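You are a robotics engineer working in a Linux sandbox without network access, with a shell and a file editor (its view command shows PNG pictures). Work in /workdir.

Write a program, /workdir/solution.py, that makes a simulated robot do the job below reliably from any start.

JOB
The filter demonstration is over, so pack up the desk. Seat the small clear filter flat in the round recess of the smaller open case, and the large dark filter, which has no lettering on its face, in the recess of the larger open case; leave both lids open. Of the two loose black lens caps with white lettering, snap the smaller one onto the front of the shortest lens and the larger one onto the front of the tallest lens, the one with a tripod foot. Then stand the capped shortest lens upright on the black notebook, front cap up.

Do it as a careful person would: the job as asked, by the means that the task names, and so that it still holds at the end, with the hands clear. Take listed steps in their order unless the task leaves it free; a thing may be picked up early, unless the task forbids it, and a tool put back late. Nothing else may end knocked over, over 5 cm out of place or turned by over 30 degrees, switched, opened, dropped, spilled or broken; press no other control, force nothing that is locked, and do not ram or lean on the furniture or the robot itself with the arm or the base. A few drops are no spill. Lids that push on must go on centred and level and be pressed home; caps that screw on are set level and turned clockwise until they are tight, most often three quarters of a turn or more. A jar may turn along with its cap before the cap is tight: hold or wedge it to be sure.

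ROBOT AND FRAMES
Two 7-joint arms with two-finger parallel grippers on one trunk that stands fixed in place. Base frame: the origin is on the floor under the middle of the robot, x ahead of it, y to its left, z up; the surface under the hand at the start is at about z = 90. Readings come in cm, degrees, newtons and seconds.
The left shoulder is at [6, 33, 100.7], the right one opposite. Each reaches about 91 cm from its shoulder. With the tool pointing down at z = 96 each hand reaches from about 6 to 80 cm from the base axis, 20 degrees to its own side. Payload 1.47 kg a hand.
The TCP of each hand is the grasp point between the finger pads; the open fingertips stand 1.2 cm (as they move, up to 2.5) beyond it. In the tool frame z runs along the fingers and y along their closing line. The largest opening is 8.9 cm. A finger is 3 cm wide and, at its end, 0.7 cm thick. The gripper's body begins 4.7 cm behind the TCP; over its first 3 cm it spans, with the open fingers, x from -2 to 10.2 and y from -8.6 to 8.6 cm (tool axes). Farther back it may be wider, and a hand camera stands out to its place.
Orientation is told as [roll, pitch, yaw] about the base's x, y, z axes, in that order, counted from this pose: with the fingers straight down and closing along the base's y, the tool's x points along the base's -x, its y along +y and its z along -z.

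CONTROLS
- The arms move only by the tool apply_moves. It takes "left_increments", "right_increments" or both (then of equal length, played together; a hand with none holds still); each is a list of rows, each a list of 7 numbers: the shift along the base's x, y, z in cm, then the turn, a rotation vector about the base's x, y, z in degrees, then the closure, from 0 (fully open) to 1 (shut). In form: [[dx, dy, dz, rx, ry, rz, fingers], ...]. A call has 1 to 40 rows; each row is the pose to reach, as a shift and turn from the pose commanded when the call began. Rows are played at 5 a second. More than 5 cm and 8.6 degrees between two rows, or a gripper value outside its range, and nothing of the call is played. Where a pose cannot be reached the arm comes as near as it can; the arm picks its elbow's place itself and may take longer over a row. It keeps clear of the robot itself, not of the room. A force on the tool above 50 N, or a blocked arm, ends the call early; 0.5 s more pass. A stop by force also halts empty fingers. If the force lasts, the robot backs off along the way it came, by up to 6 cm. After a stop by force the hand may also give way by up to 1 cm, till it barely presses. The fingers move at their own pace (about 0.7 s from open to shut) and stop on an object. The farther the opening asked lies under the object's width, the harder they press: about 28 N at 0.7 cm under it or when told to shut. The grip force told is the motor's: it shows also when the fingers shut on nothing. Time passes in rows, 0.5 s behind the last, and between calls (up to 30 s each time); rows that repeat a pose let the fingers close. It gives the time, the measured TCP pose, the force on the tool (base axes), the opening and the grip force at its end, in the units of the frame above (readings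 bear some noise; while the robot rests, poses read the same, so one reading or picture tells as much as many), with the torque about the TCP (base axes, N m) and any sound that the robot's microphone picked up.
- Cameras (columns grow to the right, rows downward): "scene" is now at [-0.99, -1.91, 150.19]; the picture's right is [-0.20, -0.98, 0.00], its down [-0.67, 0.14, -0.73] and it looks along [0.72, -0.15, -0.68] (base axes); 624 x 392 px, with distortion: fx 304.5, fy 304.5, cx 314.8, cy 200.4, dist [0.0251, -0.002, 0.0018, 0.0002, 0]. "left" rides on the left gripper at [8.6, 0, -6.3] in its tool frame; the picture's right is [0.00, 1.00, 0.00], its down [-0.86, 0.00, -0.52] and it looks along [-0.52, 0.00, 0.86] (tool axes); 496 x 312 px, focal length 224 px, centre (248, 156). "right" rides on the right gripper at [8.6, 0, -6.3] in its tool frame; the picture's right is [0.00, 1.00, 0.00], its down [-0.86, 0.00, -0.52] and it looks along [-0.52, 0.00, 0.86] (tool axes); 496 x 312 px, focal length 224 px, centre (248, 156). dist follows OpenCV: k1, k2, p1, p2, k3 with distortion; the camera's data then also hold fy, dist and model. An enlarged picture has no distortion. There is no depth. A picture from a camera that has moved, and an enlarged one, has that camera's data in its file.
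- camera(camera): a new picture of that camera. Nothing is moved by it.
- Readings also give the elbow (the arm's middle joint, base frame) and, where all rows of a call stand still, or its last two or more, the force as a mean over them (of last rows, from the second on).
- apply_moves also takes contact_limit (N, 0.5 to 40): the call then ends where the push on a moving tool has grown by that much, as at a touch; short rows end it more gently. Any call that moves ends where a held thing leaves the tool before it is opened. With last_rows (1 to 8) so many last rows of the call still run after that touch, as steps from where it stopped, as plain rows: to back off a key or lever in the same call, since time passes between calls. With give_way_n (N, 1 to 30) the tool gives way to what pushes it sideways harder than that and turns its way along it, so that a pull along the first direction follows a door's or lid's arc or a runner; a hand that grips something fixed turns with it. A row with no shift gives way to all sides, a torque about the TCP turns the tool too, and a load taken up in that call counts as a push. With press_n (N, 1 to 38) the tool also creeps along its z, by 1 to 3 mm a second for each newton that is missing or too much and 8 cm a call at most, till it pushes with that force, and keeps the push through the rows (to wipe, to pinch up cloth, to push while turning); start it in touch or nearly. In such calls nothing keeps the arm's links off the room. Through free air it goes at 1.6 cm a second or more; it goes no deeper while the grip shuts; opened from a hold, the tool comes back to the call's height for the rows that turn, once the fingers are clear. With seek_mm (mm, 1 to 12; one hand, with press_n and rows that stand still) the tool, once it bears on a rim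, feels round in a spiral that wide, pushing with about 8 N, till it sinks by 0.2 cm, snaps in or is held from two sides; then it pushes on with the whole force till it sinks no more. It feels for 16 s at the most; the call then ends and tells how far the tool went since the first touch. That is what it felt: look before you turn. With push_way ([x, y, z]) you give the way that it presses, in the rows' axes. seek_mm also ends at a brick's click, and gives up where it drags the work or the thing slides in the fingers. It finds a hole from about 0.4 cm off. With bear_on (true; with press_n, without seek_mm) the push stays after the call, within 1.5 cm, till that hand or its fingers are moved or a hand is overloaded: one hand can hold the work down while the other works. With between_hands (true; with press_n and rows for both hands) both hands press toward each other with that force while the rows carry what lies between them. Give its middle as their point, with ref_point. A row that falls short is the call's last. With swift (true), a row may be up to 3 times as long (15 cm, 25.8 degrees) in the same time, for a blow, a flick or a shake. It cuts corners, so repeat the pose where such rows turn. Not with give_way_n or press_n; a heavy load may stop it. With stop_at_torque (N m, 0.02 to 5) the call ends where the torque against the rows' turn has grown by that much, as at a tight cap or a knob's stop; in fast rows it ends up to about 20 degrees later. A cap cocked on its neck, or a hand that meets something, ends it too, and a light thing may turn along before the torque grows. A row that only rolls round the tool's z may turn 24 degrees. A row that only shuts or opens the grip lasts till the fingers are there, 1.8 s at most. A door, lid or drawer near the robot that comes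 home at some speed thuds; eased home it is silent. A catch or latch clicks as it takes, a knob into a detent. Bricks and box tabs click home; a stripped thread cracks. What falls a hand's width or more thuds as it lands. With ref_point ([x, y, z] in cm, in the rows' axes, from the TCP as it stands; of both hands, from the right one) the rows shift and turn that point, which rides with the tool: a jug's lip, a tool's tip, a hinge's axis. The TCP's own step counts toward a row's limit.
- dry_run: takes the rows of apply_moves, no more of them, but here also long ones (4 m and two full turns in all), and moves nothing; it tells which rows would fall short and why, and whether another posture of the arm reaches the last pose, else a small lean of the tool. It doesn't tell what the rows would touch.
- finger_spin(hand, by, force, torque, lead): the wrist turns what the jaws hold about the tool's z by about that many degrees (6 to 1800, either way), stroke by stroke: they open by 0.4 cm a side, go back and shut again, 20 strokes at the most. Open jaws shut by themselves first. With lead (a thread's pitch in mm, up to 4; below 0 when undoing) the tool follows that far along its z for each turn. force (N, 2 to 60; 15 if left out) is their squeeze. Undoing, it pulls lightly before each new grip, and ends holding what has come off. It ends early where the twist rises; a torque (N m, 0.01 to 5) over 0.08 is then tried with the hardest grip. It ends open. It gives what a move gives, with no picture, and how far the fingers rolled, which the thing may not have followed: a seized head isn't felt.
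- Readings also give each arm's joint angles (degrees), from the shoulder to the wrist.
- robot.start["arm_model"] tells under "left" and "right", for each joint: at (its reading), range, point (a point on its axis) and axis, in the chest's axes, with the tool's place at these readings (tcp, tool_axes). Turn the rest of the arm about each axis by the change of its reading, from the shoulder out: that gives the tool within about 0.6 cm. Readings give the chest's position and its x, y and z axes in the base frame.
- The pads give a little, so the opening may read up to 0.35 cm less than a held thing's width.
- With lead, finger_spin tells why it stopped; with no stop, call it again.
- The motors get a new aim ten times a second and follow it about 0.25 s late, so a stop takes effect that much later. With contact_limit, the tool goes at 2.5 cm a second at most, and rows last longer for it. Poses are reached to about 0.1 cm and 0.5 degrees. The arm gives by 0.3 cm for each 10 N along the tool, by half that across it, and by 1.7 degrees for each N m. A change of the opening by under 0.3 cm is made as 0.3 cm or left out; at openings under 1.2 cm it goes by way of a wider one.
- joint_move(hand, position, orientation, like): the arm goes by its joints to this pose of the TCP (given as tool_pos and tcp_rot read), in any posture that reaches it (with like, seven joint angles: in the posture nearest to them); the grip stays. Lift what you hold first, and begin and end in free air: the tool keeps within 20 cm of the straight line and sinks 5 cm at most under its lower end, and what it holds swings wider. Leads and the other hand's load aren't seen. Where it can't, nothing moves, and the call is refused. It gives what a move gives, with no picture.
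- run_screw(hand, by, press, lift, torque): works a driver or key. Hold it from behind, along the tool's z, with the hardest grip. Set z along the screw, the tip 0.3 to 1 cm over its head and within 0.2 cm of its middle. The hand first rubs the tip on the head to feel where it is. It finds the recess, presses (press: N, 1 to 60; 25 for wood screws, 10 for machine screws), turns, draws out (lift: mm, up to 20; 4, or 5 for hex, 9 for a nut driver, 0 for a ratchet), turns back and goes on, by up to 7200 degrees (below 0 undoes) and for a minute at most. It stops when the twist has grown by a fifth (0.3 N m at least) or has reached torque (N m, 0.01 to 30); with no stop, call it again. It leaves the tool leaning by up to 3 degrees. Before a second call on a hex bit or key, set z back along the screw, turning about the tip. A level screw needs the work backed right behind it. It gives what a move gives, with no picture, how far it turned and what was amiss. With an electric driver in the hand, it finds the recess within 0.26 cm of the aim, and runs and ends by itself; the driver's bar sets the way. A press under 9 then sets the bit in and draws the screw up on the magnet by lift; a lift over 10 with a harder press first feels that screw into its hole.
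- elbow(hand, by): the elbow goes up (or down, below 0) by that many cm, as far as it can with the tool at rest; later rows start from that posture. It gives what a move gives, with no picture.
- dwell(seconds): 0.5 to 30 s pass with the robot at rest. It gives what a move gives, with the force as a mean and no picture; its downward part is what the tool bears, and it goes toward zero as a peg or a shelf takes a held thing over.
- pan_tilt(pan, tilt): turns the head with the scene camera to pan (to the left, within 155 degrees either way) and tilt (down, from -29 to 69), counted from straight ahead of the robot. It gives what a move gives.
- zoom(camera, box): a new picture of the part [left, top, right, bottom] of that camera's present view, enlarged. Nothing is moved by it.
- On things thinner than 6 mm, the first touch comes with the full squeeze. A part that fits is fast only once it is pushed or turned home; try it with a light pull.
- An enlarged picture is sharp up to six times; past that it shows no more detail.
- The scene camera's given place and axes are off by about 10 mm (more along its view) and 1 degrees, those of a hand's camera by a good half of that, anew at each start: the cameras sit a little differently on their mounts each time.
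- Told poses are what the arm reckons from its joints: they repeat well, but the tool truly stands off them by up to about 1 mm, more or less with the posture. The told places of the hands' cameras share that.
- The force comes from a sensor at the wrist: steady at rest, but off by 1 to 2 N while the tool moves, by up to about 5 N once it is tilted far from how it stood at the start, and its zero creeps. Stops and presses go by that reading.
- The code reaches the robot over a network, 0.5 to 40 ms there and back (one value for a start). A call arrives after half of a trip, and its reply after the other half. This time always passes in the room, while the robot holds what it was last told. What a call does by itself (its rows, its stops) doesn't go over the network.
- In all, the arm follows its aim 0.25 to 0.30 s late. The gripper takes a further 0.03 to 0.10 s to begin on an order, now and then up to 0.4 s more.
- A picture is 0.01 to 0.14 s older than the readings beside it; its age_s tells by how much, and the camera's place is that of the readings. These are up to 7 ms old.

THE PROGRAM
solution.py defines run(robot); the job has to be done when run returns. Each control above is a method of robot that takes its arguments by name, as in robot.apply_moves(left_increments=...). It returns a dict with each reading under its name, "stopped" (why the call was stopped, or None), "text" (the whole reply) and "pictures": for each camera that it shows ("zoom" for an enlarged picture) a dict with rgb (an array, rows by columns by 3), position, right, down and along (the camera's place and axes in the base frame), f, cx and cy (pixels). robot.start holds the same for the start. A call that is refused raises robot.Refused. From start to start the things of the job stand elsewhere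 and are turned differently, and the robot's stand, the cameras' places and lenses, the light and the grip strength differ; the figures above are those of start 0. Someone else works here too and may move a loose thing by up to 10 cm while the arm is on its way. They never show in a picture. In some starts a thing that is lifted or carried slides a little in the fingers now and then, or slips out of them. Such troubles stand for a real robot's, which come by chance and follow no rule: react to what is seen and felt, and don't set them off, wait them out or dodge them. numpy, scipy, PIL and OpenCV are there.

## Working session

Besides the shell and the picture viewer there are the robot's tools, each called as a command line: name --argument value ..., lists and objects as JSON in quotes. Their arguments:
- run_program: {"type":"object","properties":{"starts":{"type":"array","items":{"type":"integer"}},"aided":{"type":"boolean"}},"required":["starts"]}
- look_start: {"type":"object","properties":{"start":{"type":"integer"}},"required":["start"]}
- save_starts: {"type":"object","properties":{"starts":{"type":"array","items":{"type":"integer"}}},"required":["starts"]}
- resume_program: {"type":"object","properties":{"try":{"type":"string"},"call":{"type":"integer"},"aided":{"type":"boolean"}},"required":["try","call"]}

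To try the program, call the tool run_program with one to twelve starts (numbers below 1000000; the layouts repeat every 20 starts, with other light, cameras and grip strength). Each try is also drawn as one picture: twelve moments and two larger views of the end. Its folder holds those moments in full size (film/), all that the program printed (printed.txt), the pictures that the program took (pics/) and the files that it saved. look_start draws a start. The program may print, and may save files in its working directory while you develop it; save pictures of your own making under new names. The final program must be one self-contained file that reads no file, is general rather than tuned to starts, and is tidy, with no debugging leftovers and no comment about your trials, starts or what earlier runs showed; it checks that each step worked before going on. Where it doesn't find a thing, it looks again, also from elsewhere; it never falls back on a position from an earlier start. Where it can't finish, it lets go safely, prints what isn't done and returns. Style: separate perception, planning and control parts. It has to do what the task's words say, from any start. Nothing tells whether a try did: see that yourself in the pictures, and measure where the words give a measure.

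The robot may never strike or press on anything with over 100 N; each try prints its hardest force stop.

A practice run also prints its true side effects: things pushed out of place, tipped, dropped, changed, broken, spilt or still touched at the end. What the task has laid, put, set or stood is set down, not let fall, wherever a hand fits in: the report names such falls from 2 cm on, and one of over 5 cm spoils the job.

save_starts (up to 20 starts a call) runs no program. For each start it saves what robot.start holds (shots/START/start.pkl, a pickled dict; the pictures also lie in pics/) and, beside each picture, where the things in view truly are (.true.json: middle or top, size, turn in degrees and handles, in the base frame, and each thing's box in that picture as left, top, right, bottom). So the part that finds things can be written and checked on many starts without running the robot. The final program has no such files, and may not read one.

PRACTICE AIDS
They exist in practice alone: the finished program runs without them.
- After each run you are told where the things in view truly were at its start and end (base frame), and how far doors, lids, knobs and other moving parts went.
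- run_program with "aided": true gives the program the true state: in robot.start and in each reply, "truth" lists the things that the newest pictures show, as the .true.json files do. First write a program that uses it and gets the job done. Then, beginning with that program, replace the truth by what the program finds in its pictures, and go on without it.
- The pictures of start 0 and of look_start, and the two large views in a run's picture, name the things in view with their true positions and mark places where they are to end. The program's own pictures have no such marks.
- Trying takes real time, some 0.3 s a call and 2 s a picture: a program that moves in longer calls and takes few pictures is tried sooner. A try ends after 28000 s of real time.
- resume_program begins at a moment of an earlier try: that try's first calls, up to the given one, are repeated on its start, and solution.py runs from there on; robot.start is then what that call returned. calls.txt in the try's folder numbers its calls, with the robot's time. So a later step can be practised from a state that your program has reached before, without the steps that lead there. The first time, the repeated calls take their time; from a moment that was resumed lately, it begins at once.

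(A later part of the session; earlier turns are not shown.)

```bash
cd /workdir && cat src/c_plan.py
```

```text
# ======================================================================================
# Planning
# ======================================================================================

@dataclass(frozen=True)
class Obstacle:
    """An upright prism over a rectangle with rounded corners (a cylinder where half is zero)."""
    at: np.ndarray
    top: float
    radius: float = 0.0
    half: tuple = (0.0, 0.0)
    yaw: float = 0.0
    margin: float = 0.0

    def plan_distance(self, points):
        local = (points[..., :2] - self.at[:2]) @ about(UP, self.yaw)[:2, :2]
        beyond = np.abs(local) - self.half
        return np.linalg.norm(np.maximum(beyond, 0), axis=-1) + np.minimum(beyond.max(-1), 0) - self.radius

    def distance(self, points):
        side, above = self.plan_distance(points), points[..., 2] - self.top
        outside = np.hypot(np.maximum(side, 0), np.maximum(above, 0))
        return outside + np.minimum(np.maximum(side, above), 0) - self.margin


def obstacles_of(thing):
    """Prisms around a thing, grown by the doubt about its place.  A tripod foot not yet seen may be on any side."""
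    (a, b), base = thing.half, thing.at[2] - thing.rest_height

    def prism(x, y, top, radius=0.0, half=(0.0, 0.0)):
        middle = thing.offset(x, y)
        slope = norm(thing.up[:2]) * (radius + max(half)) - (middle - thing.at) @ thing.up
        return Obstacle(middle, base + top + slope, radius + thing.doubt, half, thing.yaw)

    if thing.kind == "case":
        return [prism(0, 0, 0.7, half=(a, b)), prism(1.5 * a, 0, 1.15, half=(a / 2 + 0.15, b)),
                prism(2.5 * a, 0, 1.5, half=(a / 2, b))]
    if thing.kind == "book":
        return [prism(0, 0, thing.shape.height, half=(a, b))]
    prisms = [prism(0, 0, thing.shape.height + CAP_HEIGHT * (thing.kind == "lens"), thing.shape.radius)]
    if thing.shape is TALL_LENS and thing.foot_votes.max() < FOOT_KNOWN:
        prisms += [prism(0, 0, 14.1, 8.0)]
    elif thing.shape is TALL_LENS:
        prisms += [prism(5.6, 0, 8.2, 0.2, (2.1, 1.1)), prism(7.4, 0, 14.1, 0.2, (0.3, 1.8)), prism(0, 4.6, 8.0, 0.9)]
    return prisms


def footprint(thing):
    """Points that cover what a thing takes up on the desk."""
    if thing.kind not in ("case", "book"):
        return thing.at + thing.shape.radius * heading_ring(24)
    a, b = thing.half
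    return thing.box(np.linspace(-a, 3 * a if thing.kind == "case" else a, 21), np.linspace(-b, b, 9), [0])


def clearance(balls, obstacles):
    """The least gap between balls (rows of x, y, z, radius) and obstacles."""
    return min((float((o.distance(balls[:, :3]) - balls[:, 3]).min()) for o in obstacles), default=99.0)


def finger_balls(gap):
    """The fingers and their links as balls in the tool frame."""
    tip, balls = tip_reach(gap), []
    for side in (-1, 1):
        pad = gap / 2
        for x in (-1.2, -0.4, 0.4, 1.2):
            balls.append((x, side * (pad + 0.35), tip - 0.35, 0.4))
        for x in (-0.85, 0.0, 0.85):
            balls += [(x, side * (pad + 0.7), tip - back, 0.75) for back in (1.6, 2.6, 3.6)]
        for x in (-0.5, 0.5):
            balls += [(x, side * (pad + 1.2), tip - 4.5, 1.0), (x, side * (pad + 2.4), tip - 6.1, 1.1)]
        balls += [(0.0, side * min(7.7, pad + 3.8), tip - 7.6, 1.1), (0.0, side * 6.0, -7.7, 1.1)]
    return np.array(balls)


def fingertips(pose, gap):
    """The corners of the fingertips."""
    return pose.at + np.array(list(product((-1.5, 1.5), (-gap / 2, gap / 2), [tip_reach(gap)]))) @ pose.axes.T


PALM_BALLS = np.array(
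    [(x, y, -5.4, 0.9) for x in (-1.2, 0.5, 2.2) for y in (-4.3, -2.2, 0, 2.2, 4.3)]
    + [(x, y, z, 1.3) for z, xs in ((-7.5, (-1.3, 2.1)), (-10, (-1.8, 2.3)), (-12.5, (-2.2, 2.5)))
       for x in xs for y in (-3.9, -2, 0, 2, 3.9)]
    + [(-4.5, y, z, 1.3) for y in (-2, 0, 2) for z in (-9.1, -11)]
    + [(9.3, 0, -7.8, 2.2), (7.0, 0, -10.3, 0.9), (5.0, 0, -11.5, 0.9), (0, 4.6, -16.3, 1.2)]
    + [(0, 0, z, 3.9) for z in (-13, -15.5, -18, -21, -24.5)])
FOREARM_BALLS = np.array(
    [(0, 0, z, 4.4) for z in np.arange(0, 25, 3)]
    + [(x, y, z, 2.6) for x, z in ((-1.9, 0), (1.9, 0), (0, -1.9)) for y in (-3.5, 3.5, 6.6)]
    + [(x, np.interp(z, (6, 24), (6.6, 2.4)), z, 2.6) for x in (-1.9, 1.9) for z in np.arange(2, 25, 2)])


def hand_balls(pose, gap, extra=()):
    local = np.vstack([finger_balls(gap), PALM_BALLS, np.reshape(extra, (-1, 4))])
    return np.column_stack([pose.at + local[:, :3] @ pose.axes.T, local[:, 3]])


@dataclass(frozen=True)
class Grip:
    """Where a thing sits in the hand: the middle of its underside and its up, both in the tool frame."""
    at: np.ndarray
    up: np.ndarray
    tips: float
    lean: float

    @classmethod
    def planned(cls, gap, tips, lean=0.0):
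        """The fingers lean about their closing line, and their lowest corner is so high above the underside."""
        up = np.array([np.sin(np.radians(lean)), 0, -np.cos(np.radians(lean))])
        contact = np.array([-np.clip(lean / 10, -0.9, 0.9), 0, tip_reach(gap)])
        corner = np.array([-1.5 * np.sign(lean), 0, tip_reach(gap)])
        return cls(contact + ((corner - contact) @ up - tips) * up, up, tips, lean)

    def taken(self, pose, at, up):
        """The grip on a thing at a given place; the fingers centre it between them."""
        return replace(self, at=(at - pose.at) @ pose.axes * [1, 0, 1], up=up @ pose.axes)

    def thing_at(self, pose):
        return pose.at + pose.axes @ self.at, pose.axes @ self.up

    def tool_pose(self, at, up, yaw):
        """The tool pose with a given yaw that brings the thing to a place."""
        pose = Pose(at, yaw, up)
        for _ in range(6):
            pose = replace(pose, up=unit(pose.up + up - pose.axes @ self.up))
        return pose.shifted(-pose.axes @ self.at)

    def balls(self, shape):
        """The held thing as balls in the tool frame."""
        across = np.cross([0, 1, 0], self.up)
        disc = heading_ring(20) @ [across, np.cross(self.up, across), self.up]
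        return np.array([(*(self.at + z * self.up + (shape.radius - 0.3) * spoke), 0.4)
                         for z in np.arange(0.4, shape.height, 1.5) for spoke in disc])


class Kinematics:
    """One arm's joints, and the posture that it takes by itself along a row of tool poses."""
    LEAST_ELBOW = 33.0
    JOINT_MARGIN = 4.0

    def __init__(self, model, chest, chest_axes):
        self.chest, self.chest_axes = np.array(chest, float), np.array(chest_axes, float).T
        self.zero = np.array(model["at"], float)
        self.points = np.array(model["point"], float)
        self.axes = np.array([unit(a) for a in model["axis"]])
        self.tcp, self.tool_axes = np.array(model["tcp"], float), np.array(model["tool_axes"], float).T
        self.limits = np.array(model["range"], float) + [self.JOINT_MARGIN, -self.JOINT_MARGIN]
        self.limits[3, 0] = self.LEAST_ELBOW
        self.shoulder = self.chest + self.chest_axes @ self.points[0]
        self.sense = float(np.sign(self.axes[0, 2]))

    def forward(self, joints):
        turn, shift = self.chest_axes, self.chest
        points, axes = np.empty((7, 3)), np.empty((7, 3))
        for i in range(7):
            points[i], axes[i] = turn @ self.points[i] + shift, turn @ self.axes[i]
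            turn = turn @ about(self.axes[i], joints[i] - self.zero[i])
            shift = points[i] - turn @ self.points[i]
        return points, axes, turn @ self.tcp + shift, turn @ self.tool_axes

    def solve(self, joints, pose, rounds=12):
        """The joint angles for a pose that are reached with the least change, or None.

        A joint that is already beyond its limit may stay there, but go no farther."""
        joints, goal = np.array(joints, float), pose.axes
        low, high = np.minimum(self.limits[:, 0], joints), np.maximum(self.limits[:, 1], joints)
        for _ in range(rounds):
            points, axes, tcp, tool = self.forward(joints)
            error = np.r_[(pose.at - tcp) / 30, np.cross(tool.T, goal.T).sum(0) / 2]
            if np.abs(error).max() < 1e-3:
                return joints if (joints >= low).all() and (joints <= high).all() else None
            jacobian = np.vstack([np.cross(axes, tcp - points).T / 30, axes.T])
            change = jacobian.T @ np.linalg.solve(jacobian @ jacobian.T + 1e-4 * np.eye(6), error)
            joints += np.degrees(change) * min(1.0, 0.3 / np.abs(change).max())
            if joints[3] < low[3] - 15:
                break
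        return None

    def plain_yaw(self, at):
        """The yaw at which the last joint stands in the middle of its range."""
        return bearing(at - self.shoulder) + 180.0

    def elbow_up(self, pose):
        """The posture for a pose with the arm in an upright plane, or None."""
        azimuth, spin = bearing(pose.at - self.shoulder), pose.yaw - self.plain_yaw(pose.at)
        guess = np.clip([self.sense * azimuth, 0, 0, 100, 0, 80, -self.sense * spin], *self.limits.T)
        return self.solve(guess, pose, rounds=40) if abs(spin) < 180 else None

    def pose_of(self, at, axes, joints):
        up = -axes[:, 2]
        yaw = bearing(leaning(up).T @ -axes[:, 0])
        about_yaw = self.plain_yaw(at) - self.sense * joints[6]
        return Pose(np.array(at, float), about_yaw + wrapped(yaw - about_yaw), up)

    def link_balls(self, joints):
        """Wrist, forearm and upper arm as balls in the base frame.  The forearm bears the wrist from the outside."""
        points, axes, _, tool = self.forward(joints)
        elbow, wrist, outward = points[3], points[5], axes[5] * np.sign(self.shoulder[1])
        back, neck = axes[4] * np.sign((elbow - wrist) @ axes[4]), points[6] - 9.0 * tool[:, 2]
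        forearm = wrist + FOREARM_BALLS[:, :3] @ [np.cross(outward, back), outward, back]
        balls = [(*(neck + s * (wrist - neck)), 4.4) for s in (0.2, 0.6)]
        balls += [(*(wrist + length * back + y * axes[3]), 5.2) for length in (27, 31, 35) for y in (-3.5, 0, 3.5)]
        balls += [(*(self.shoulder + s * (elbow - self.shoulder)), 8.0) for s in (0.3, 0.65, 1.0)]
        return np.vstack([np.column_stack([forearm, FOREARM_BALLS[:, 3]]), balls])

    def room_along(self, joints, poses, gap, obstacles, load=(), enough=-99.0):
        """The least clearance along poses and the last posture; (-99, None) where they are out of reach."""
        room = 99.0
        column = [Obstacle(self.shoulder, self.shoulder[2] + 6, 8.0)]
        for pose in poses:
            joints = self.solve(joints, pose)
            if joints is None:
                return -99.0, None
            hand = hand_balls(pose, gap, load)
            room = min(room, clearance(np.vstack([hand, self.link_balls(joints)]), obstacles),
                       clearance(hand, column))
            if room < enough:
                return room, None
        return room, joints


HOVER = 3.4
TOUCH_GAP = 2.5
RELEASE = 0.5
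MOST_SLIDE = 4.2
GOOD_ACCESS = 3.4
TIP_HEIGHT = {"clear filter": 0.38, "dark filter": 0.38, "cap": 0.4, "lens": 4.45}
PLAY = {"case": 0.1, "lens": 0.2}


def planned_grip(thing, lean=0.0):
    tips = 0.0 if thing.face_down else TIP_HEIGHT[thing.kind] - (lean / 58) ** 2
    return Grip.planned(thing.width, max(tips, 0.08), lean)


def open_gap(thing):
    return min(FULL_GAP, thing.width + 1.4)


def seat_of(host):
    """Where the underside of a thing belongs on its host, and which way is up there."""
    height = {"case": 0.0, "lens": host.shape.height - CAP_SKIRT, "book": host.shape.height}[host.kind]
    return host.at + height * host.up, host.up


def landing_places(desk, thing):
    """The dark things on which a fallen thing may have come to lie, the nearest first."""
    kinds = {"cap": ("lens", "case"), "lens": ("book",)}.get(thing.kind, ("case",))
    bases = [(obstacles_of(base)[0].plan_distance(thing.fell_from), base) for base in desk.standing(thing)
             if base.kind in kinds and thing.fell_from[2] > base.top[2] - 1]
    return [base for apart, base in sorted(bases, key=lambda pair: pair[0]) if apart < 8]


@dataclass(frozen=True)
class Station:
    """A tool pose at which the fingers work, and how good it is."""
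    merit: float
    grip: Grip
    pose: Pose


class Planner:
    """Chooses from where one hand looks, how it takes hold and which way it travels."""
    LEAST_ROOM = 0.7
    TRAVEL_ROOM = 2.0
    DETOUR_ROUNDS = 250

    def __init__(self, kinematics, desk, view_from):
        self.kinematics, self.desk, self.view_from = kinematics, desk, view_from
        self.random = np.random.default_rng(0)

    @property
    def floor(self):
        """The desk with the flat things on it."""
        return Obstacle(np.zeros(3), self.desk.height + 1.5, 500.0)

    def tall(self, *without):
        return [o for t in self.desk.present(*without) if t.kind == "lens" for o in obstacles_of(t)]

    def low(self, *without):
        return [o for t in self.desk.present(*without) if t.kind != "lens" and not t.host for o in obstacles_of(t)]

    def distance(self, at):
        return norm(flat(at - self.kinematics.shoulder))

    def station(self, grip, at, up, gap, without, yaw=None, turn_cost=0.003, extra=()):
        """The best way to bring a grip to a place (and on by the extra shifts), or None where there is no room.

        The fingers keep off the things that are not left out; they may come down on a lid if need be."""
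        tall, low, plain = self.tall(*without), self.low(*without), self.kinematics.plain_yaw(at)
        lids = [o for thing in without if thing.kind == "case" for o in obstacles_of(thing)[1:]]
        yaw, stretch, options = plain if yaw is None else yaw, max(0.0, self.distance(at) - 55) / 30, []
        for spin in range(-160, 161, 10):
            pose = grip.tool_pose(at, up, plain + spin)
            poses = [pose] + [pose.shifted(shift) for shift in extra]
            balls = np.vstack([hand_balls(p, gap) for p in poses])
            room, beside = clearance(balls, tall), clearance(balls, low)
            if room >= self.LEAST_ROOM and beside >= 0:
                off_lid = np.clip(clearance(balls, lids), -0.2, 0.05)
                merit = min(room, 3.0) - stretch + 2 * min(beside, 0.6) + 4 * off_lid
                options.append((merit - abs(spin) / 400 - turn_cost * abs(pose.yaw - yaw), poses))
        for merit, poses in sorted(options, key=lambda option: -option[0]):
            joints = self.kinematics.elbow_up(poses[0])
            poses = poses + [p.raised(height) for height in (HOVER / 2, HOVER + 1.5) for p in (poses[-1], poses[0])]
            if joints is not None and self.kinematics.room_along(joints, poses, gap, tall)[0] >= self.LEAST_ROOM:
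                under_arm = clearance(self.kinematics.link_balls(joints), tall)
                return Station(merit + min(under_arm / 2 - 1, 0.0), grip, poses[0])
        return None

    def pick_station(self, thing, lean, yaw=None, turn_cost=0.003):
        return self.station(planned_grip(thing, lean), thing.at, thing.up, open_gap(thing), [thing], yaw, turn_cost)

    def put_station(self, thing, grip, host, yaw=None):
        """A lens is held by a ring that turns, so it is best not turned on the way."""
        at, up = seat_of(host)
        inward = unit(flat(self.kinematics.shoulder - at))
        stations = (self.station(grip, at + nearer * inward, up, thing.width + RELEASE, [thing, host], yaw,
                                 0.1 if thing.kind == "lens" else 0.003)
                    for nearer in ((0, 1.5, 3) if host.kind == "book" else (0,)))
        return next(filter(None, stations), None)

    def transfer(self, thing, host, lean):
        """The station for picking up a thing that lets it be put on its host, with the merit of both, or None."""
        pick = self.pick_station(thing, lean)
        put = pick and self.put_station(thing, pick.grip, host, pick.pose.yaw)
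        if put and thing.kind == "lens":
            pick = self.pick_station(thing, lean, put.pose.yaw, 0.1)
        return put and replace(pick, merit=min(pick.merit, put.merit))

    def viewpoints(self, thing, yaw, gap, load=(), heights=(7, 11, 17, 25), margin=1.5):
        """Tool poses from which the camera has a thing in plain view; those near a yaw and a height come first."""
        plain, tall = self.kinematics.plain_yaw(thing.top), self.tall()
        outline = thing.top + (thing.shape.radius + margin) * heading_ring(16)
        yaw = plain + np.clip(yaw - plain, -160, 160)
        options = [(abs(turn) / 25 + rank + abs(x + 2) / 6 + abs(y) / 5 + lean / 8, yaw + turn, height, x, y, lean)
                   for turn in range(-320, 321, 20) if abs(yaw + turn - plain) <= 160
                   for rank, height in enumerate(heights) for x in (-2, -7, 4) for y in (0, -6, 6)
                   for lean in ((0,) if len(load) else (0, 20))]
        for _, yaw, height, x, y, lean in sorted(options):
            up = self.leaning_out(thing.top, lean)
            pose = Pose(thing.top + height * up, yaw, up)
            pose = pose.shifted(pose.axes @ [x, y, 0])
            balls, view = hand_balls(pose, gap, load), self.view_from(pose)
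            if clearance(balls, tall) < self.TRAVEL_ROOM or not view.shows(outline):
                continue
            rays = view.at + np.linspace(0.15, 0.97, 16)[:, None, None] * (outline - view.at)
            hidden = (np.linalg.norm(rays[..., None, :] - balls[:, :3], axis=-1) < balls[:, 3] + 0.1).any(-1)
            hidden |= np.any([o.distance(rays) < 0 for o in self.tall(thing)], axis=0)
            if hidden.any(0).mean() < 0.3 and self.kinematics.elbow_up(pose) is not None:
                yield pose

    def leaning_out(self, at, lean):
        return unit(UP - np.tan(np.radians(lean)) * unit(flat(at - self.kinematics.shoulder)))

    def high_pose(self, at, height=34.0, lean=0.0, farthest=45.0):
        """A pose well above everything, in the direction of a place; leaning out, the camera looks straight down."""
        shoulder = self.kinematics.shoulder
        out = unit(flat(at - shoulder))
        at = flat(shoulder) + out * np.clip(self.distance(at) - 5, 27, farthest) + (self.desk.height + height) * UP
        return Pose(at, self.kinematics.plain_yaw(at), self.leaning_out(at, lean))

    def within_reach(self, pose):
        inward = unit(flat(self.kinematics.shoulder - pose.at))
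        drawn_in = (pose.shifted(step * inward) for step in range(0, 30, 3))
        return next((p for p in drawn_in if self.kinematics.elbow_up(p) is not None), pose)

    def plain_routes(self, start, goal, loaded):
        """Up, across and down.  What is carried stays low, an empty hand goes high."""
        short = norm(flat(goal.at - start.at)) < 10
        level = max(start.at[2], goal.at[2], self.desk.height + (0 if loaded or short else 11.0))
        for z in [level] if loaded else [level, max(level, self.desk.height + 28)]:
            yield [self.within_reach(start.at_height(z)), self.within_reach(goal.at_height(z)), goal]

    def detour(self, joints, start, goal, loaded, follow):
        """Grows a tree of short random moves till the goal can be reached from one of them; waypoints or None."""
        tree = [([start], joints)]
        low, high = np.minimum(start.at, goal.at) - [16, 16, 0], np.maximum(start.at, goal.at) + [16, 16, 0]
        for share in np.linspace(0, 1, self.DETOUR_ROUNDS):
            ceiling = high + max(0, self.desk.height + 32 - high[2]) * (share ** 3 if loaded else 1) * UP
            aim = start.towards(goal, self.random.uniform())
            aim = Pose(self.random.uniform(low, ceiling), aim.yaw + self.random.uniform(-50, 50), aim.up)
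            apart = [norm(path[-1].at - aim.at) + abs(path[-1].yaw - aim.yaw) / 8 for path, _ in tree]
            path, posture = tree[np.argmin(apart)]
            path = path + [path[-1].towards(aim, min(1, 9 / min(apart)))]
            posture = follow(posture, path[-2:])
            if posture is None:
                continue
            tree.append((path, posture))
            for ending in ([goal], [goal.at_height(max(goal.at[2], path[-1].at[2])), goal]):
                if follow(posture, path[-1:] + ending) is not None:
                    path = path + ending
                    for k in range(len(path) - 2, 0, -1):
                        if follow(joints, path[:k] + path[k + 1:]) is not None:
                            del path[k]
                    return path[1:]
        return None

    def route(self, joints, start, goal, gap, load=()):
        """Waypoints that keep clear of everything, or come no nearer to it than the two ends are; or None."""
        def follow(posture, path):
            poses = between(path[0], path[1:], 2.0, 8.0)
            if all(clearance(hand_balls(pose, gap, load), obstacles) >= 0 for pose in poses):
                return self.kinematics.room_along(posture, poses, gap, obstacles, load, 0.0)[1]
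            return None

        postures = [posture for posture in (joints, self.kinematics.elbow_up(goal)) if posture is not None]
        ends = np.vstack([hand_balls(pose, gap, load) for pose in (start, goal)]
                         + [self.kinematics.link_balls(posture) for posture in postures])
        for room in (self.TRAVEL_ROOM, self.LEAST_ROOM):
            obstacles = [replace(o, margin=min(room, clearance(ends, [o]) - 0.2)) for o in self.tall() + [self.floor]]
            plain = (way for way in self.plain_routes(start, goal, len(load) > 0)
                     if follow(joints, [start] + way) is not None)
            waypoints = next(plain, None) or self.detour(joints, start, goal, len(load) > 0, follow)
            if waypoints:
                return waypoints
        return None

    def bare_stations(self, grip, gap, near, radius, yaw=None, turn_cost=0.003, shun=()):
        """Stations at places in the last wide picture with nothing but desk around them, the nearest first."""
        known = self.tall() + self.low() + list(shun)
        around = np.vstack([share * radius * heading_ring(16) for share in (0.3, 0.7, 1)])
        for at in sorted(self.desk.search.places(2.0, near, 40.0), key=lambda place: norm(flat(place - near))):
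            if 25 < self.distance(at) < 66 and min(o.plan_distance(at) for o in known) > radius \
                    and self.desk.cluttered(at + around).max() < 0.5:
                station = self.station(grip, at, UP, gap, [], yaw, turn_cost)
                if station and station.merit > 3:
                    yield station

    def level_way(self, grip, at, roll):
        """Poses in which the tool turns from upright to level, facing the other arm, and brings a grip to a place."""
        out = np.array([0.0, np.sign(self.kinematics.shoulder[1]), 0.0])
        return [grip.tool_pose(at + back * out, unit(up), 180 - roll * out[1])
                for back, up in ((16, UP), (16, UP + out), (12, out), (0, out))]

    def slide_station(self, case, shift):
        """The fingertips stand in the recess; they lean where they must."""
        stations = (self.station(Grip.planned(TOUCH_GAP, 0.0, lean), case.at, UP, TOUCH_GAP, [case],
                                 extra=(shift / 2, shift)) for lean in (0, -15, 15, -30, 30))
        return max(filter(None, stations), key=lambda s: s.merit - abs(s.grip.lean) / 15, default=None)


def gaps(thing, others):
    """The gap between a thing's footprint and each other one's; below zero, how far it must go to get clear."""
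    ways = heading_ring(180).T
    extent = (footprint(thing) @ ways).max(0)
    return np.array([((footprint(other) @ ways).min(0) - extent).max() for other in others])


def helpful_slides(desk, planners, case, disc):
    """Shifts that give a case more room, to lie flat or for the hand, as (gain, shift), the best first.

    It stays within a few cm of where it was and bumps into nothing."""
    others = desk.standing(case)
    twin = [other for other in others if other.kind == "case"]
    apart = gaps(case, twin).min(initial=9.0)
    crowded = apart < 3 and not all(map(desk.lies_flat, twin + [case]))

    def worth(moved):
        stations = [planner.put_station(disc, planned_grip(disc), moved) for planner in planners]
        access = max((min(station.merit, GOOD_ACCESS) for station in stations if station), default=-2.0)
        return access + (gaps(moved, twin).min(initial=max(apart, 0) + 2) if crowded else 0.0)

    now, least, options = worth(case), np.minimum(gaps(case, others) - 0.1, 0.4), []
    if now > GOOD_ACCESS - 0.6 and not crowded:
        return []
    for length, way in product((1.5, 3.0, MOST_SLIDE), heading_ring(16)):
        shift = length * way
        path = [replace(case, at=case.at + share * shift) for share in (0.5, 1.0)]
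        if norm(case.slid + shift) < MOST_SLIDE + 0.01 and all((gaps(step, others) >= least).all() for step in path) \
                and desk.cluttered(footprint(path[-1])).mean() < 0.1:
            options.append((worth(path[-1]) - now - 0.05 * length, shift))
    return sorted((option for option in options if option[0] > 0.4), key=lambda option: -option[0])
```

```bash
cd /workdir && cat src/a_head.py && sed -n 1,330p src/b2_things.py
```

```text
"""Pack up the desk after a filter demonstration.

Seats both filters in their open cases, snaps both front caps on and stands the capped short
lens on the notebook.  Lengths are in cm, angles in degrees, forces in N, all in the base frame.

Parts: geometry, perception (pictures -> poses), planning (poses -> clear paths),
control (paths -> robot calls) and the job, which checks each step before it takes the next.
"""
from dataclasses import dataclass, field, replace
from itertools import islice, product

import cv2
import numpy as np
from scipy.ndimage import gaussian_filter1d, maximum_filter
from scipy.spatial.transform import Rotation

# ======================================================================================
# Geometry
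# ======================================================================================

UP = np.array([0.0, 0.0, 1.0])
TOOL_DOWN = np.diag([-1.0, 1.0, -1.0])
FULL_GAP = 8.9


def norm(v):
    return float(np.linalg.norm(v))


def unit(v):
    return np.asarray(v, float) / norm(v)


def heading(degrees):
    return np.array([np.cos(np.radians(degrees)), np.sin(np.radians(degrees)), 0.0])


def bearing(v):
    return float(np.degrees(np.arctan2(v[1], v[0])))


def wrapped(degrees, period=360.0):
    return (degrees + period / 2) % period - period / 2


def flat(v):
    return np.array([v[0], v[1], 0.0])


def skew(v):
    return np.array([[0, -v[2], v[1]], [v[2], 0, -v[0]], [-v[1], v[0], 0]])


def about(axis, degrees):
    k, a = skew(axis), np.radians(degrees)
    return np.eye(3) + np.sin(a) * k + (1 - np.cos(a)) * k @ k


def leaning(up):
    """The shortest turn that takes the vertical to the direction up."""
    k = skew([-up[1], up[0], 0.0])
    return np.eye(3) + k + k @ k / (1 + up[2])


def tilt_of(up):
    return float(np.degrees(np.arccos(np.clip(up[2], -1, 1))))


def tip_reach(gap):
    """How far the fingertips stand beyond the TCP; their linkage swings on 5.5 cm arms."""
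    return float(np.sqrt(5.5 ** 2 - (gap / 2 - 0.9) ** 2) - 2.97)


@dataclass(frozen=True)
class Pose:
    """A tool pose.  The yaw is not wrapped, so it also tells the way round; up is minus the tool's z."""
    at: np.ndarray
    yaw: float
    up: np.ndarray = field(default_factory=UP.copy)

    @property
    def axes(self):
        return leaning(self.up) @ about(UP, self.yaw) @ TOOL_DOWN

    def raised(self, height):
        return replace(self, at=self.at + height * self.up)

    def shifted(self, by):
        return replace(self, at=self.at + by)

    def at_height(self, z):
        return replace(self, at=np.array([self.at[0], self.at[1], z]))

    def towards(self, other, share):
        return Pose(self.at + share * (other.at - self.at), self.yaw + share * (other.yaw - self.yaw),
                    unit(self.up + share * (other.up - self.up)))


def between(start, waypoints, step=4.0, turn=7.5):
    """Evenly spaced poses from start (left out) through the waypoints."""
    poses = []
    for goal in waypoints:
        swing = abs(goal.yaw - start.yaw) + np.degrees(norm(goal.up - start.up))
        count = int(np.ceil(max(norm(goal.at - start.at) / step, swing / turn, 1e-6)))
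        poses += [start.towards(goal, k / count) for k in range(1, count + 1)]
        start = goal
    return poses

# ======================================================================================
# Perception: the things of the job, and finding them in a picture
# ======================================================================================

@dataclass(eq=False)
class Thing:
    """A thing and its place: the middle of its underside (of a case: of the recess's floor).

    The yaw points to a case's lid, along the notebook or to a lens's tripod foot, for which all pictures vote.
    The doubt is how far the place may be off, slid how far the robot has pushed the thing, and the host what
    it has been put on.  A thing that fell from the fingers may lie on anything, till it is seen to lie flat
    on the desk again.
    """
    name: str
    kind: str
    shape: Shape
    half: tuple = (0.0, 0.0)
    at: np.ndarray = None
    up: np.ndarray = field(default_factory=UP.copy)
    yaw: float = 0.0
    foot_votes: np.ndarray = field(default_factory=lambda: np.zeros(len(FOOT_YAWS)))
    doubt: float = np.inf
    slid: np.ndarray = field(default_factory=lambda: np.zeros(3))
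    held: bool = False
    lost: bool = False
    fell_from: np.ndarray = None
    face_down: bool = False
    host: "Thing" = None

    @property
    def found(self):
        return self.at is not None and not self.lost

    @property
    def fallen(self):
        return self.fell_from is not None

    @property
    def rest_height(self):
        return RECESS_FLOOR if self.kind == "case" else 0.0

    @property
    def width(self):
        return 2 * self.shape.radius

    @property
    def top(self):
        return self.at + self.shape.height * self.up

    def turn_over(self):
        self.face_down = not self.face_down
        self.shape = Shape([(self.shape.height - z, radius) for z, radius in self.shape.corners[::-1]])

    def offset(self, x, y, z=0.0):
        return self.at + about(UP, self.yaw) @ [x, y, z]

    def box(self, x, y, z):
        return np.array([self.offset(*corner) for corner in product(x, y, z)])

    def hulls(self, grown=0.0):
        """What it hides in a picture, as sets of points."""
        a, b = np.add(self.half, grown)
        if self.kind in ("case", "book"):
            return [self.box((-a, a), (-b, b), (0, self.shape.height))]
        hulls = self.shape.hulls(self.at, self.up, grown)
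        if self.shape is TALL_LENS:
            hulls += [self.box((0, 7.8), (-1.1, 1.1), (6.2, 7.9)), self.box((7.1, 7.9), (-1.7, 1.7), (6.2, 14.1))]
        return hulls


RECESS_FLOOR, CASE_WALL = 0.32, 0.38
CAP_SKIRT, CAP_HEIGHT = 0.28, 0.45
RIM, LETTERING = 0.4, 0.06
FOOT_YAWS, FOOT_KNOWN = np.arange(0, 360, 3.0), 0.6
SHORT_LENS = Shape([(0, 3.17), (1.4, 3.2), (2.7, 3.5), (4.3, 3.62), (4.3, 3.68), (5.5, 3.67), (5.5, 3.48), (6.0, 3.48),
                    (6.0, 3.2), (6.3, 3.2)])
MIDDLE_LENS = Shape([(0, 3.2), (1.4, 3.3), (4, 4.1), (12.5, 4.2)])
TALL_LENS = Shape([(0, 3.12), (1.4, 3.3), (3.5, 3.5), (4, 3.78), (6, 3.8), (6.5, 4.16), (15, 4.22), (18, 4.3),
                   (21, 4.33), (21, 4.21), (22.2, 4.21)])


def filter_shape(radius, height):
    return Shape([(0, radius - 0.09), (0.2, radius - 0.09), (0.2, radius), (height, radius)])


def cap_shape(radius):
    return Shape([(0, radius - 0.21), (CAP_SKIRT, radius - 0.21), (CAP_SKIRT, radius), (0.63, radius),
                  (0.73, radius - 0.08)])


def recess_shape(radius):
    return Shape([(0, radius), (0.25, radius)], hollow=True)


def desk_things():
    """The things, in the order in which they are best told from one another."""
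    return [Thing("notebook", "book", Shape([(0, 13), (1.3, 13)]), half=(10.5, 7.75)),
            Thing("tall lens", "lens", TALL_LENS),
            Thing("spare lens", "lens", MIDDLE_LENS),
            Thing("large case", "case", recess_shape(4.04), half=(4.85, 4.5)),
            Thing("small case", "case", recess_shape(3.09), half=(3.9, 3.55)),
            Thing("short lens", "lens", SHORT_LENS),
            Thing("large cap", "cap", cap_shape(3.96)),
            Thing("dark filter", "dark filter", filter_shape(3.935, 0.72)),
            Thing("small cap", "cap", cap_shape(3.01)),
            Thing("clear filter", "clear filter", filter_shape(2.99, 0.67))]


def ramp(values, zero, one):
    return np.clip((values - zero) / (one - zero), 0, 1)


def mean_seen(values, least=0.5):
    """The mean over the last axis of what is not NaN; NaN where too little is left."""
    seen = np.isfinite(values).sum(-1)
    return np.where(seen >= max(1, least * values.shape[-1]), np.nansum(values, -1) / np.maximum(seen, 1), np.nan)


@dataclass(frozen=True)
class Match:
    """A thing as a picture seems to show it, and whether all of it is in the picture."""
    quality: float
    guess: Thing
    whole: bool


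class Search:
    """Scores places on the desk for each kind of thing, by how dark, white or wooden a picture is around them."""

    def __init__(self, view, desk_height):
        self.view, self.desk_height = view, desk_height
        red, green, blue = np.moveaxis(cv2.GaussianBlur(view.rgb, (0, 0), 0.6), -1, 0)
        wood = (red - blue > 0.17 * (red + blue)) & (green > 0.7 * red) & (red > 50) & (view.covered == 0)
        self.desk = np.zeros(red.shape, np.uint8)
        self.maps = {name: np.full(red.shape, np.nan, np.float32) for name in ("light", "dark", "white", "wood")}
        if wood.mean() < 0.03:
            return
        wood &= red > 0.5 * np.median(red[wood])
        _, patches, sizes, _ = cv2.connectedComponentsWithStats(cv2.erode(np.uint8(wood), np.ones((3, 3))))
        large = np.flatnonzero(sizes[1:, -1] > 0.1 * sizes[1:, -1].max(initial=0)) + 1
        if len(large):
            cv2.fillConvexPoly(self.desk, cv2.convexHull(cv2.findNonZero(np.uint8(np.isin(patches, large)))), 1)
        nearby = [cv2.resize(cv2.GaussianBlur(cv2.resize(np.float32(part), (62, 39), interpolation=cv2.INTER_AREA),
                                              (0, 0), 3), view.size) for part in (red * wood, wood)]
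        level = red * (nearby[1] + 0.01) / (nearby[0] + 0.01 * np.median(red[wood]))
        bluish = (blue + 4) / (red + 8) / np.median(blue[wood] / red[wood])
        grey = ramp(bluish, 1.3, 1.65)
        dark = np.maximum(ramp(level, 0.45, 0.3), grey * ramp(level, 0.65, 0.5))
        white = grey * ramp(level, 0.5, 0.65)
        wall = ramp(bluish, 2.8, 3.4) * (self.desk == 0)
        hidden = np.where(view.covered > 0, np.nan, 0)
        maps = dict(light=np.log(red + green + 20), dark=dark * (1 - wall), white=white, wood=1 - dark - white)
        self.maps = {name: np.float32(values + hidden) for name, values in maps.items()}
        self.maps["light"][self.desk == 0] = self.maps["wood"][self.desk == 0] = np.nan

    def leave_out(self, thing, grown=0.2):
        """What a known thing takes up in the picture no longer counts for or against any other."""
        taken = self.view.hull_mask(thing.hulls(grown)) > 0
        for values in self.maps.values():
            values[taken] = np.nan

    def read(self, name, points):
        if not len(points):
            return np.zeros(points.shape[:-1])
        return self.view.sample(self.maps[name], self.view.project(points))

    def places(self, step, near=None, within=None):
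        """A grid of the places on the desk that are in the picture."""
        middle, within = (np.array([45.0, 0.0]), 90.0) if within is None else (near, within)
        ticks = np.arange(-within, within + step / 2, step)
        x, y = np.meshgrid(middle[0] + ticks, middle[1] + ticks)
        grid = np.stack([x, y, np.full_like(x, self.desk_height)], -1)
        inside = (self.view.sample(self.desk, self.view.project(grid), 0) > 0) & (self.view.depth(grid) > 3)
        return grid[inside & (np.hypot(x - middle[0], y - middle[1]) <= within)]

    def ring(self, name, places, radius, z, count=24):
        return self.read(name, places[:, None] + radius * heading_ring(count) + z * UP)

    def step_across(self, lighter, darker):
        return mean_seen(np.clip((np.minimum.reduce(lighter) - np.minimum.reduce(darker)) / 0.6, -0.5, 1), 0.45)

    def score_disc(self, thing, places):
        r = thing.shape.radius
        outside = np.maximum(*(self.ring("light", places, r + 0.55, z) for z in (0.0, 0.8)))
        edge = self.step_across([outside], [self.ring("light", places, r - 0.45, 0.4)])
        face = np.hstack([self.ring("wood", places, share * r, 0.4, 12) for share in (0.45, 0.75)])
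        return edge * (1 - mean_seen(face))

    def score_hoop(self, thing, places):
        r = thing.shape.radius
        edge = self.step_across([self.ring("light", places, r + gap, 0.35) for gap in (-1.2, 0.8)],
                                [self.ring("light", places, r + gap, 0.35) for gap in (-0.35, -0.1, 0.1)])
        return edge if thing.fallen else edge * np.sqrt(mean_seen(self.ring("wood", places, r + 1.0, 0.2), 0.3))

    def score_case(self, thing, places):
        r = thing.shape.radius
        edge = self.step_across([self.ring("light", places, r - 0.55, 0.4)],
                                [self.ring("light", places, r + gap, 0.5) for gap in (0.05, 0.3)])
        corners = np.sort(np.nan_to_num(self.ring("dark", places, 1.25 * r, 0.4), nan=0.5))[:, -6:].mean(1)
        return edge * (1 - mean_seen(self.ring("wood", places, 0.6 * r, 0.4))) * corners

    def score_lens(self, thing, places):
        """The inside of the expected silhouette should be dark, and wood should lie all round it."""
        view, shape = self.view, thing.shape
        away = places - view.at
        away[:, 2] = 0
        away /= np.linalg.norm(away, axis=1, keepdims=True) + 1e-9
        sideways = np.cross(UP, away)

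        def read(name, grown):
            heights = np.linspace(0.12, 0.88, 6) * shape.height
            spots = [(side, z) for z in heights for side in (-90, 90)]
            spots += [(a, shape.height - 0.5) for a in range(-75, 76, 25)] + [(a, 0.5) for a in range(120, 241, 30)]
            angle, z = np.radians([a for a, _ in spots])[:, None], np.array([z for _, z in spots])
            points = places[:, None] + z[:, None] * UP + (np.interp(z, *shape.corners.T)[:, None] + grown) * (
                np.cos(angle) * away[:, None] + np.sin(angle) * sideways[:, None])
            values = self.read(name, points)
            if grown > 0:
                for height, radius in shape.corners[[len(shape.corners) // 2, -1]]:
                    level = view.at + (points - view.at) * ((self.desk_height + height - view.at[2])
                                                            / (points[..., 2:] - view.at[2]))
                    values[np.linalg.norm((level - places[:, None])[..., :2], axis=-1) < radius + 0.3] = np.nan
            return values

        inside = mean_seen(np.hstack([read("dark", -0.8), read("dark", -2.2)]), 0.7)
        return ramp(inside, 0.4, 1) * ramp(mean_seen(read("wood", 0.9), 0.3), 0.3, 1)

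    def score_book(self, thing, places, yaw, shown=0.6):
        def read(name, grown, z):
            (a, b), ticks = np.add(thing.half, grown), np.linspace(-0.85, 0.85, 6)
            spots = [spot for t in ticks for side in (-1, 1) for spot in ((a * t, b * side, z), (a * side, b * t, z))]
            return mean_seen(self.read(name, places[:, None] + np.array(spots) @ about(UP, yaw).T), shown)

        return (1 - read("wood", -0.7, 0.7)) * (1 - read("wood", -4.0, 1.3)) * read("wood", 1.2, 0.7)

    def candidates(self, thing, near=None, within=None):
        """The best few places for a thing, as (score, place, yaw), best first."""
        places = self.places(dict(book=1.5, lens=0.8).get(thing.kind, 0.4), near, within)
        if thing.kind == "clear filter":
            rings = [self.ring("light", places, radius, 0.35, 12) for radius in (1.7, 2.85, 4.0)]
            places = places[self.step_across(rings[::2], rings[1:2]) > 0.1]
        else:
            places = places[mean_seen(self.ring("wood", places, 1.8, 0.4, 6), 0.3) < 0.45]
        yaws = np.arange(0, 180, 7.5) if thing.kind == "book" else [0.0]
        scores = np.array([self.score(thing, places, yaw) for yaw in yaws]).reshape(len(yaws), -1)
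        found = []
        while len(found) < 4 and scores.max(initial=0) > 0.2:
            turn, place = np.unravel_index(scores.argmax(), scores.shape)
            found.append(self.sharpen(thing, places[place], yaws[turn]))
            scores[:, np.linalg.norm(places - places[place], axis=1) < thing.shape.radius] = 0
        return sorted(found, key=lambda candidate: -candidate[0])

    def score(self, thing, places, yaw):
        if thing.kind == "book":
            return np.nan_to_num(self.score_book(thing, places, yaw))
        method = {"lens": self.score_lens, "case": self.score_case, "clear filter": self.score_hoop}
        return np.nan_to_num(method.get(thing.kind, self.score_disc)(thing, places))

    def sharpen(self, thing, place, yaw):
        """The middle of the plateau of scores around a candidate."""
        ticks = np.linspace(-1, 1, 9) * dict(book=1.6, lens=1.0).get(thing.kind, 0.5)
        places = place + np.array([(x, y, 0) for x in ticks for y in ticks])
        yaws = yaw + (np.linspace(-6, 6, 7) if thing.kind == "book" else np.zeros(1))
        scores = np.array([self.score(thing, places, turn) for turn in yaws])
        weights = np.maximum(scores - 0.95 * scores.max(), 0) + 1e-12
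        weights /= weights.sum()
        return float(scores.max()), weights.sum(0) @ places + thing.rest_height * UP, float(weights.sum(1) @ yaws)

    def match(self, thing, within, least=None):
        """The best match for a thing near its place or, wholly in the picture, anywhere; or None."""
        least = least or (0.6 if thing.shape is TALL_LENS else 0.7)
        for score, at, yaw in self.candidates(thing, thing.at, within):
            guess = replace(thing, at=at, up=UP, yaw=yaw if thing.kind == "book" else thing.yaw)
            whole = self.view.shows(np.vstack(guess.hulls()))
            if score >= least and (whole or within) and (support := self.outline_support(guess, least)):
                return Match(score * support, guess, whole)
        return None

    def outline_support(self, guess, least):
        """How well a round thing's outline fits, or 0 if that or its lettering is wrong; moves the guess onto it."""
        view = self.view
        if guess.kind == "book":
            return 0.8
        found = fit(guess.shape, [view], guess.at, height=0.5, reaches=(0.9, 0.5, 0.3))
        if guess.shape is TALL_LENS and found.support < 0.6:
            wider = fit(guess.shape, [view], guess.at, height=0.5, reaches=(2.0, 0.9, 0.5, 0.3))
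            found = wider if wider.support > 0.6 else found
        if found.seen < 0.45 or found.support < least - (0.25 if guess.kind == "lens" else 0.1):
            return 0.0
        if guess.kind == "dark filter" or guess.kind == "cap" and not (guess.fallen or guess.face_down):
            if (lettering(view, replace(guess, at=found.at)) > LETTERING) != (guess.kind == "cap"):
                return 0.0
        lift = guess.shape.height * UP
        guess.at = view.on_plane(view.project(found.at + lift), guess.top[2]) - lift
        return found.support

    def lid_direction(self, case):
        """The dark tray has four corners, and the lid beside it bears a white label."""
        (a, b), yaws = case.half, np.arange(0, 360, 2.0)
        turns = np.array([about(UP, yaw) for yaw in yaws])

        def read(name, spots):
            points = case.at + np.einsum("tij,pj->tpi", turns, spots)
            return np.nan_to_num(self.read(name, points), nan=0.4).mean(1)

        corners = [(x * (a - back), y * (b - side), 0.1) for x in (-1, 1) for y in (-1, 1)
                   for back, side in ((0.7, 0.7), (0.7, 1.3), (1.3, 0.7))]
        label = [(x * a, y * b, 0.3) for x in (1.3, 1.8, 2.3, 2.8) for y in (-0.7, -0.3, 0.1)]
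        clear = [(x * a, y * b, 0.3) for x in (1.3, 2.0, 2.8) for y in (-1.15, 0.55)]
        scores = read("dark", corners) + read("white", label) - 0.5 * read("white", clear)
        return float(yaws[gaussian_filter1d(scores, 1.5, mode="wrap").argmax()])

    def foot_votes(self, lens):
        """For each direction, whether a lens's tripod foot shows there (1), is hidden (0) or is not there (-1)."""
        barrel = self.view.hull_mask(lens.shape.hulls(lens.at, UP, 0.4)) > 0
        dark = np.where(barrel, np.nan, self.maps["dark"]).astype(np.float32)
        foot = [(7.5, y, z) for y in (-1.1, 0, 1.1) for z in (7, 9, 11, 13)]
        foot += [(x, y, 7.1) for x in (5, 5.8, 6.6) for y in (-0.5, 0.5)]
        points = lens.at + np.einsum("tij,pj->tpi", np.array([about(UP, yaw) for yaw in FOOT_YAWS]), foot)
        values = self.view.sample(dark, self.view.project(points))
        return gaussian_filter1d(np.nan_to_num(2 * values - 1).mean(1), 1.0, mode="wrap")


def light_strokes(view, disc, extent=0.75):
    """A grid in the plane of a disc's face, in radii, and what stands out as thin and light at its points."""
    x, y = np.meshgrid(*[np.arange(-extent, extent + 0.01, 0.01875)] * 2)
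    grid = np.dstack([x, y, 0 * x])
    pixels = view.project(disc.top + disc.shape.radius * grid @ leaning(disc.up).T)
    light = cv2.GaussianBlur(np.log(view.sample(view.rgb, pixels, 999.0).sum(-1) + 30), (0, 0), 1.0)
    return grid, cv2.morphologyEx(light, cv2.MORPH_TOPHAT, cv2.getStructuringElement(cv2.MORPH_ELLIPSE, (17, 17)))
```

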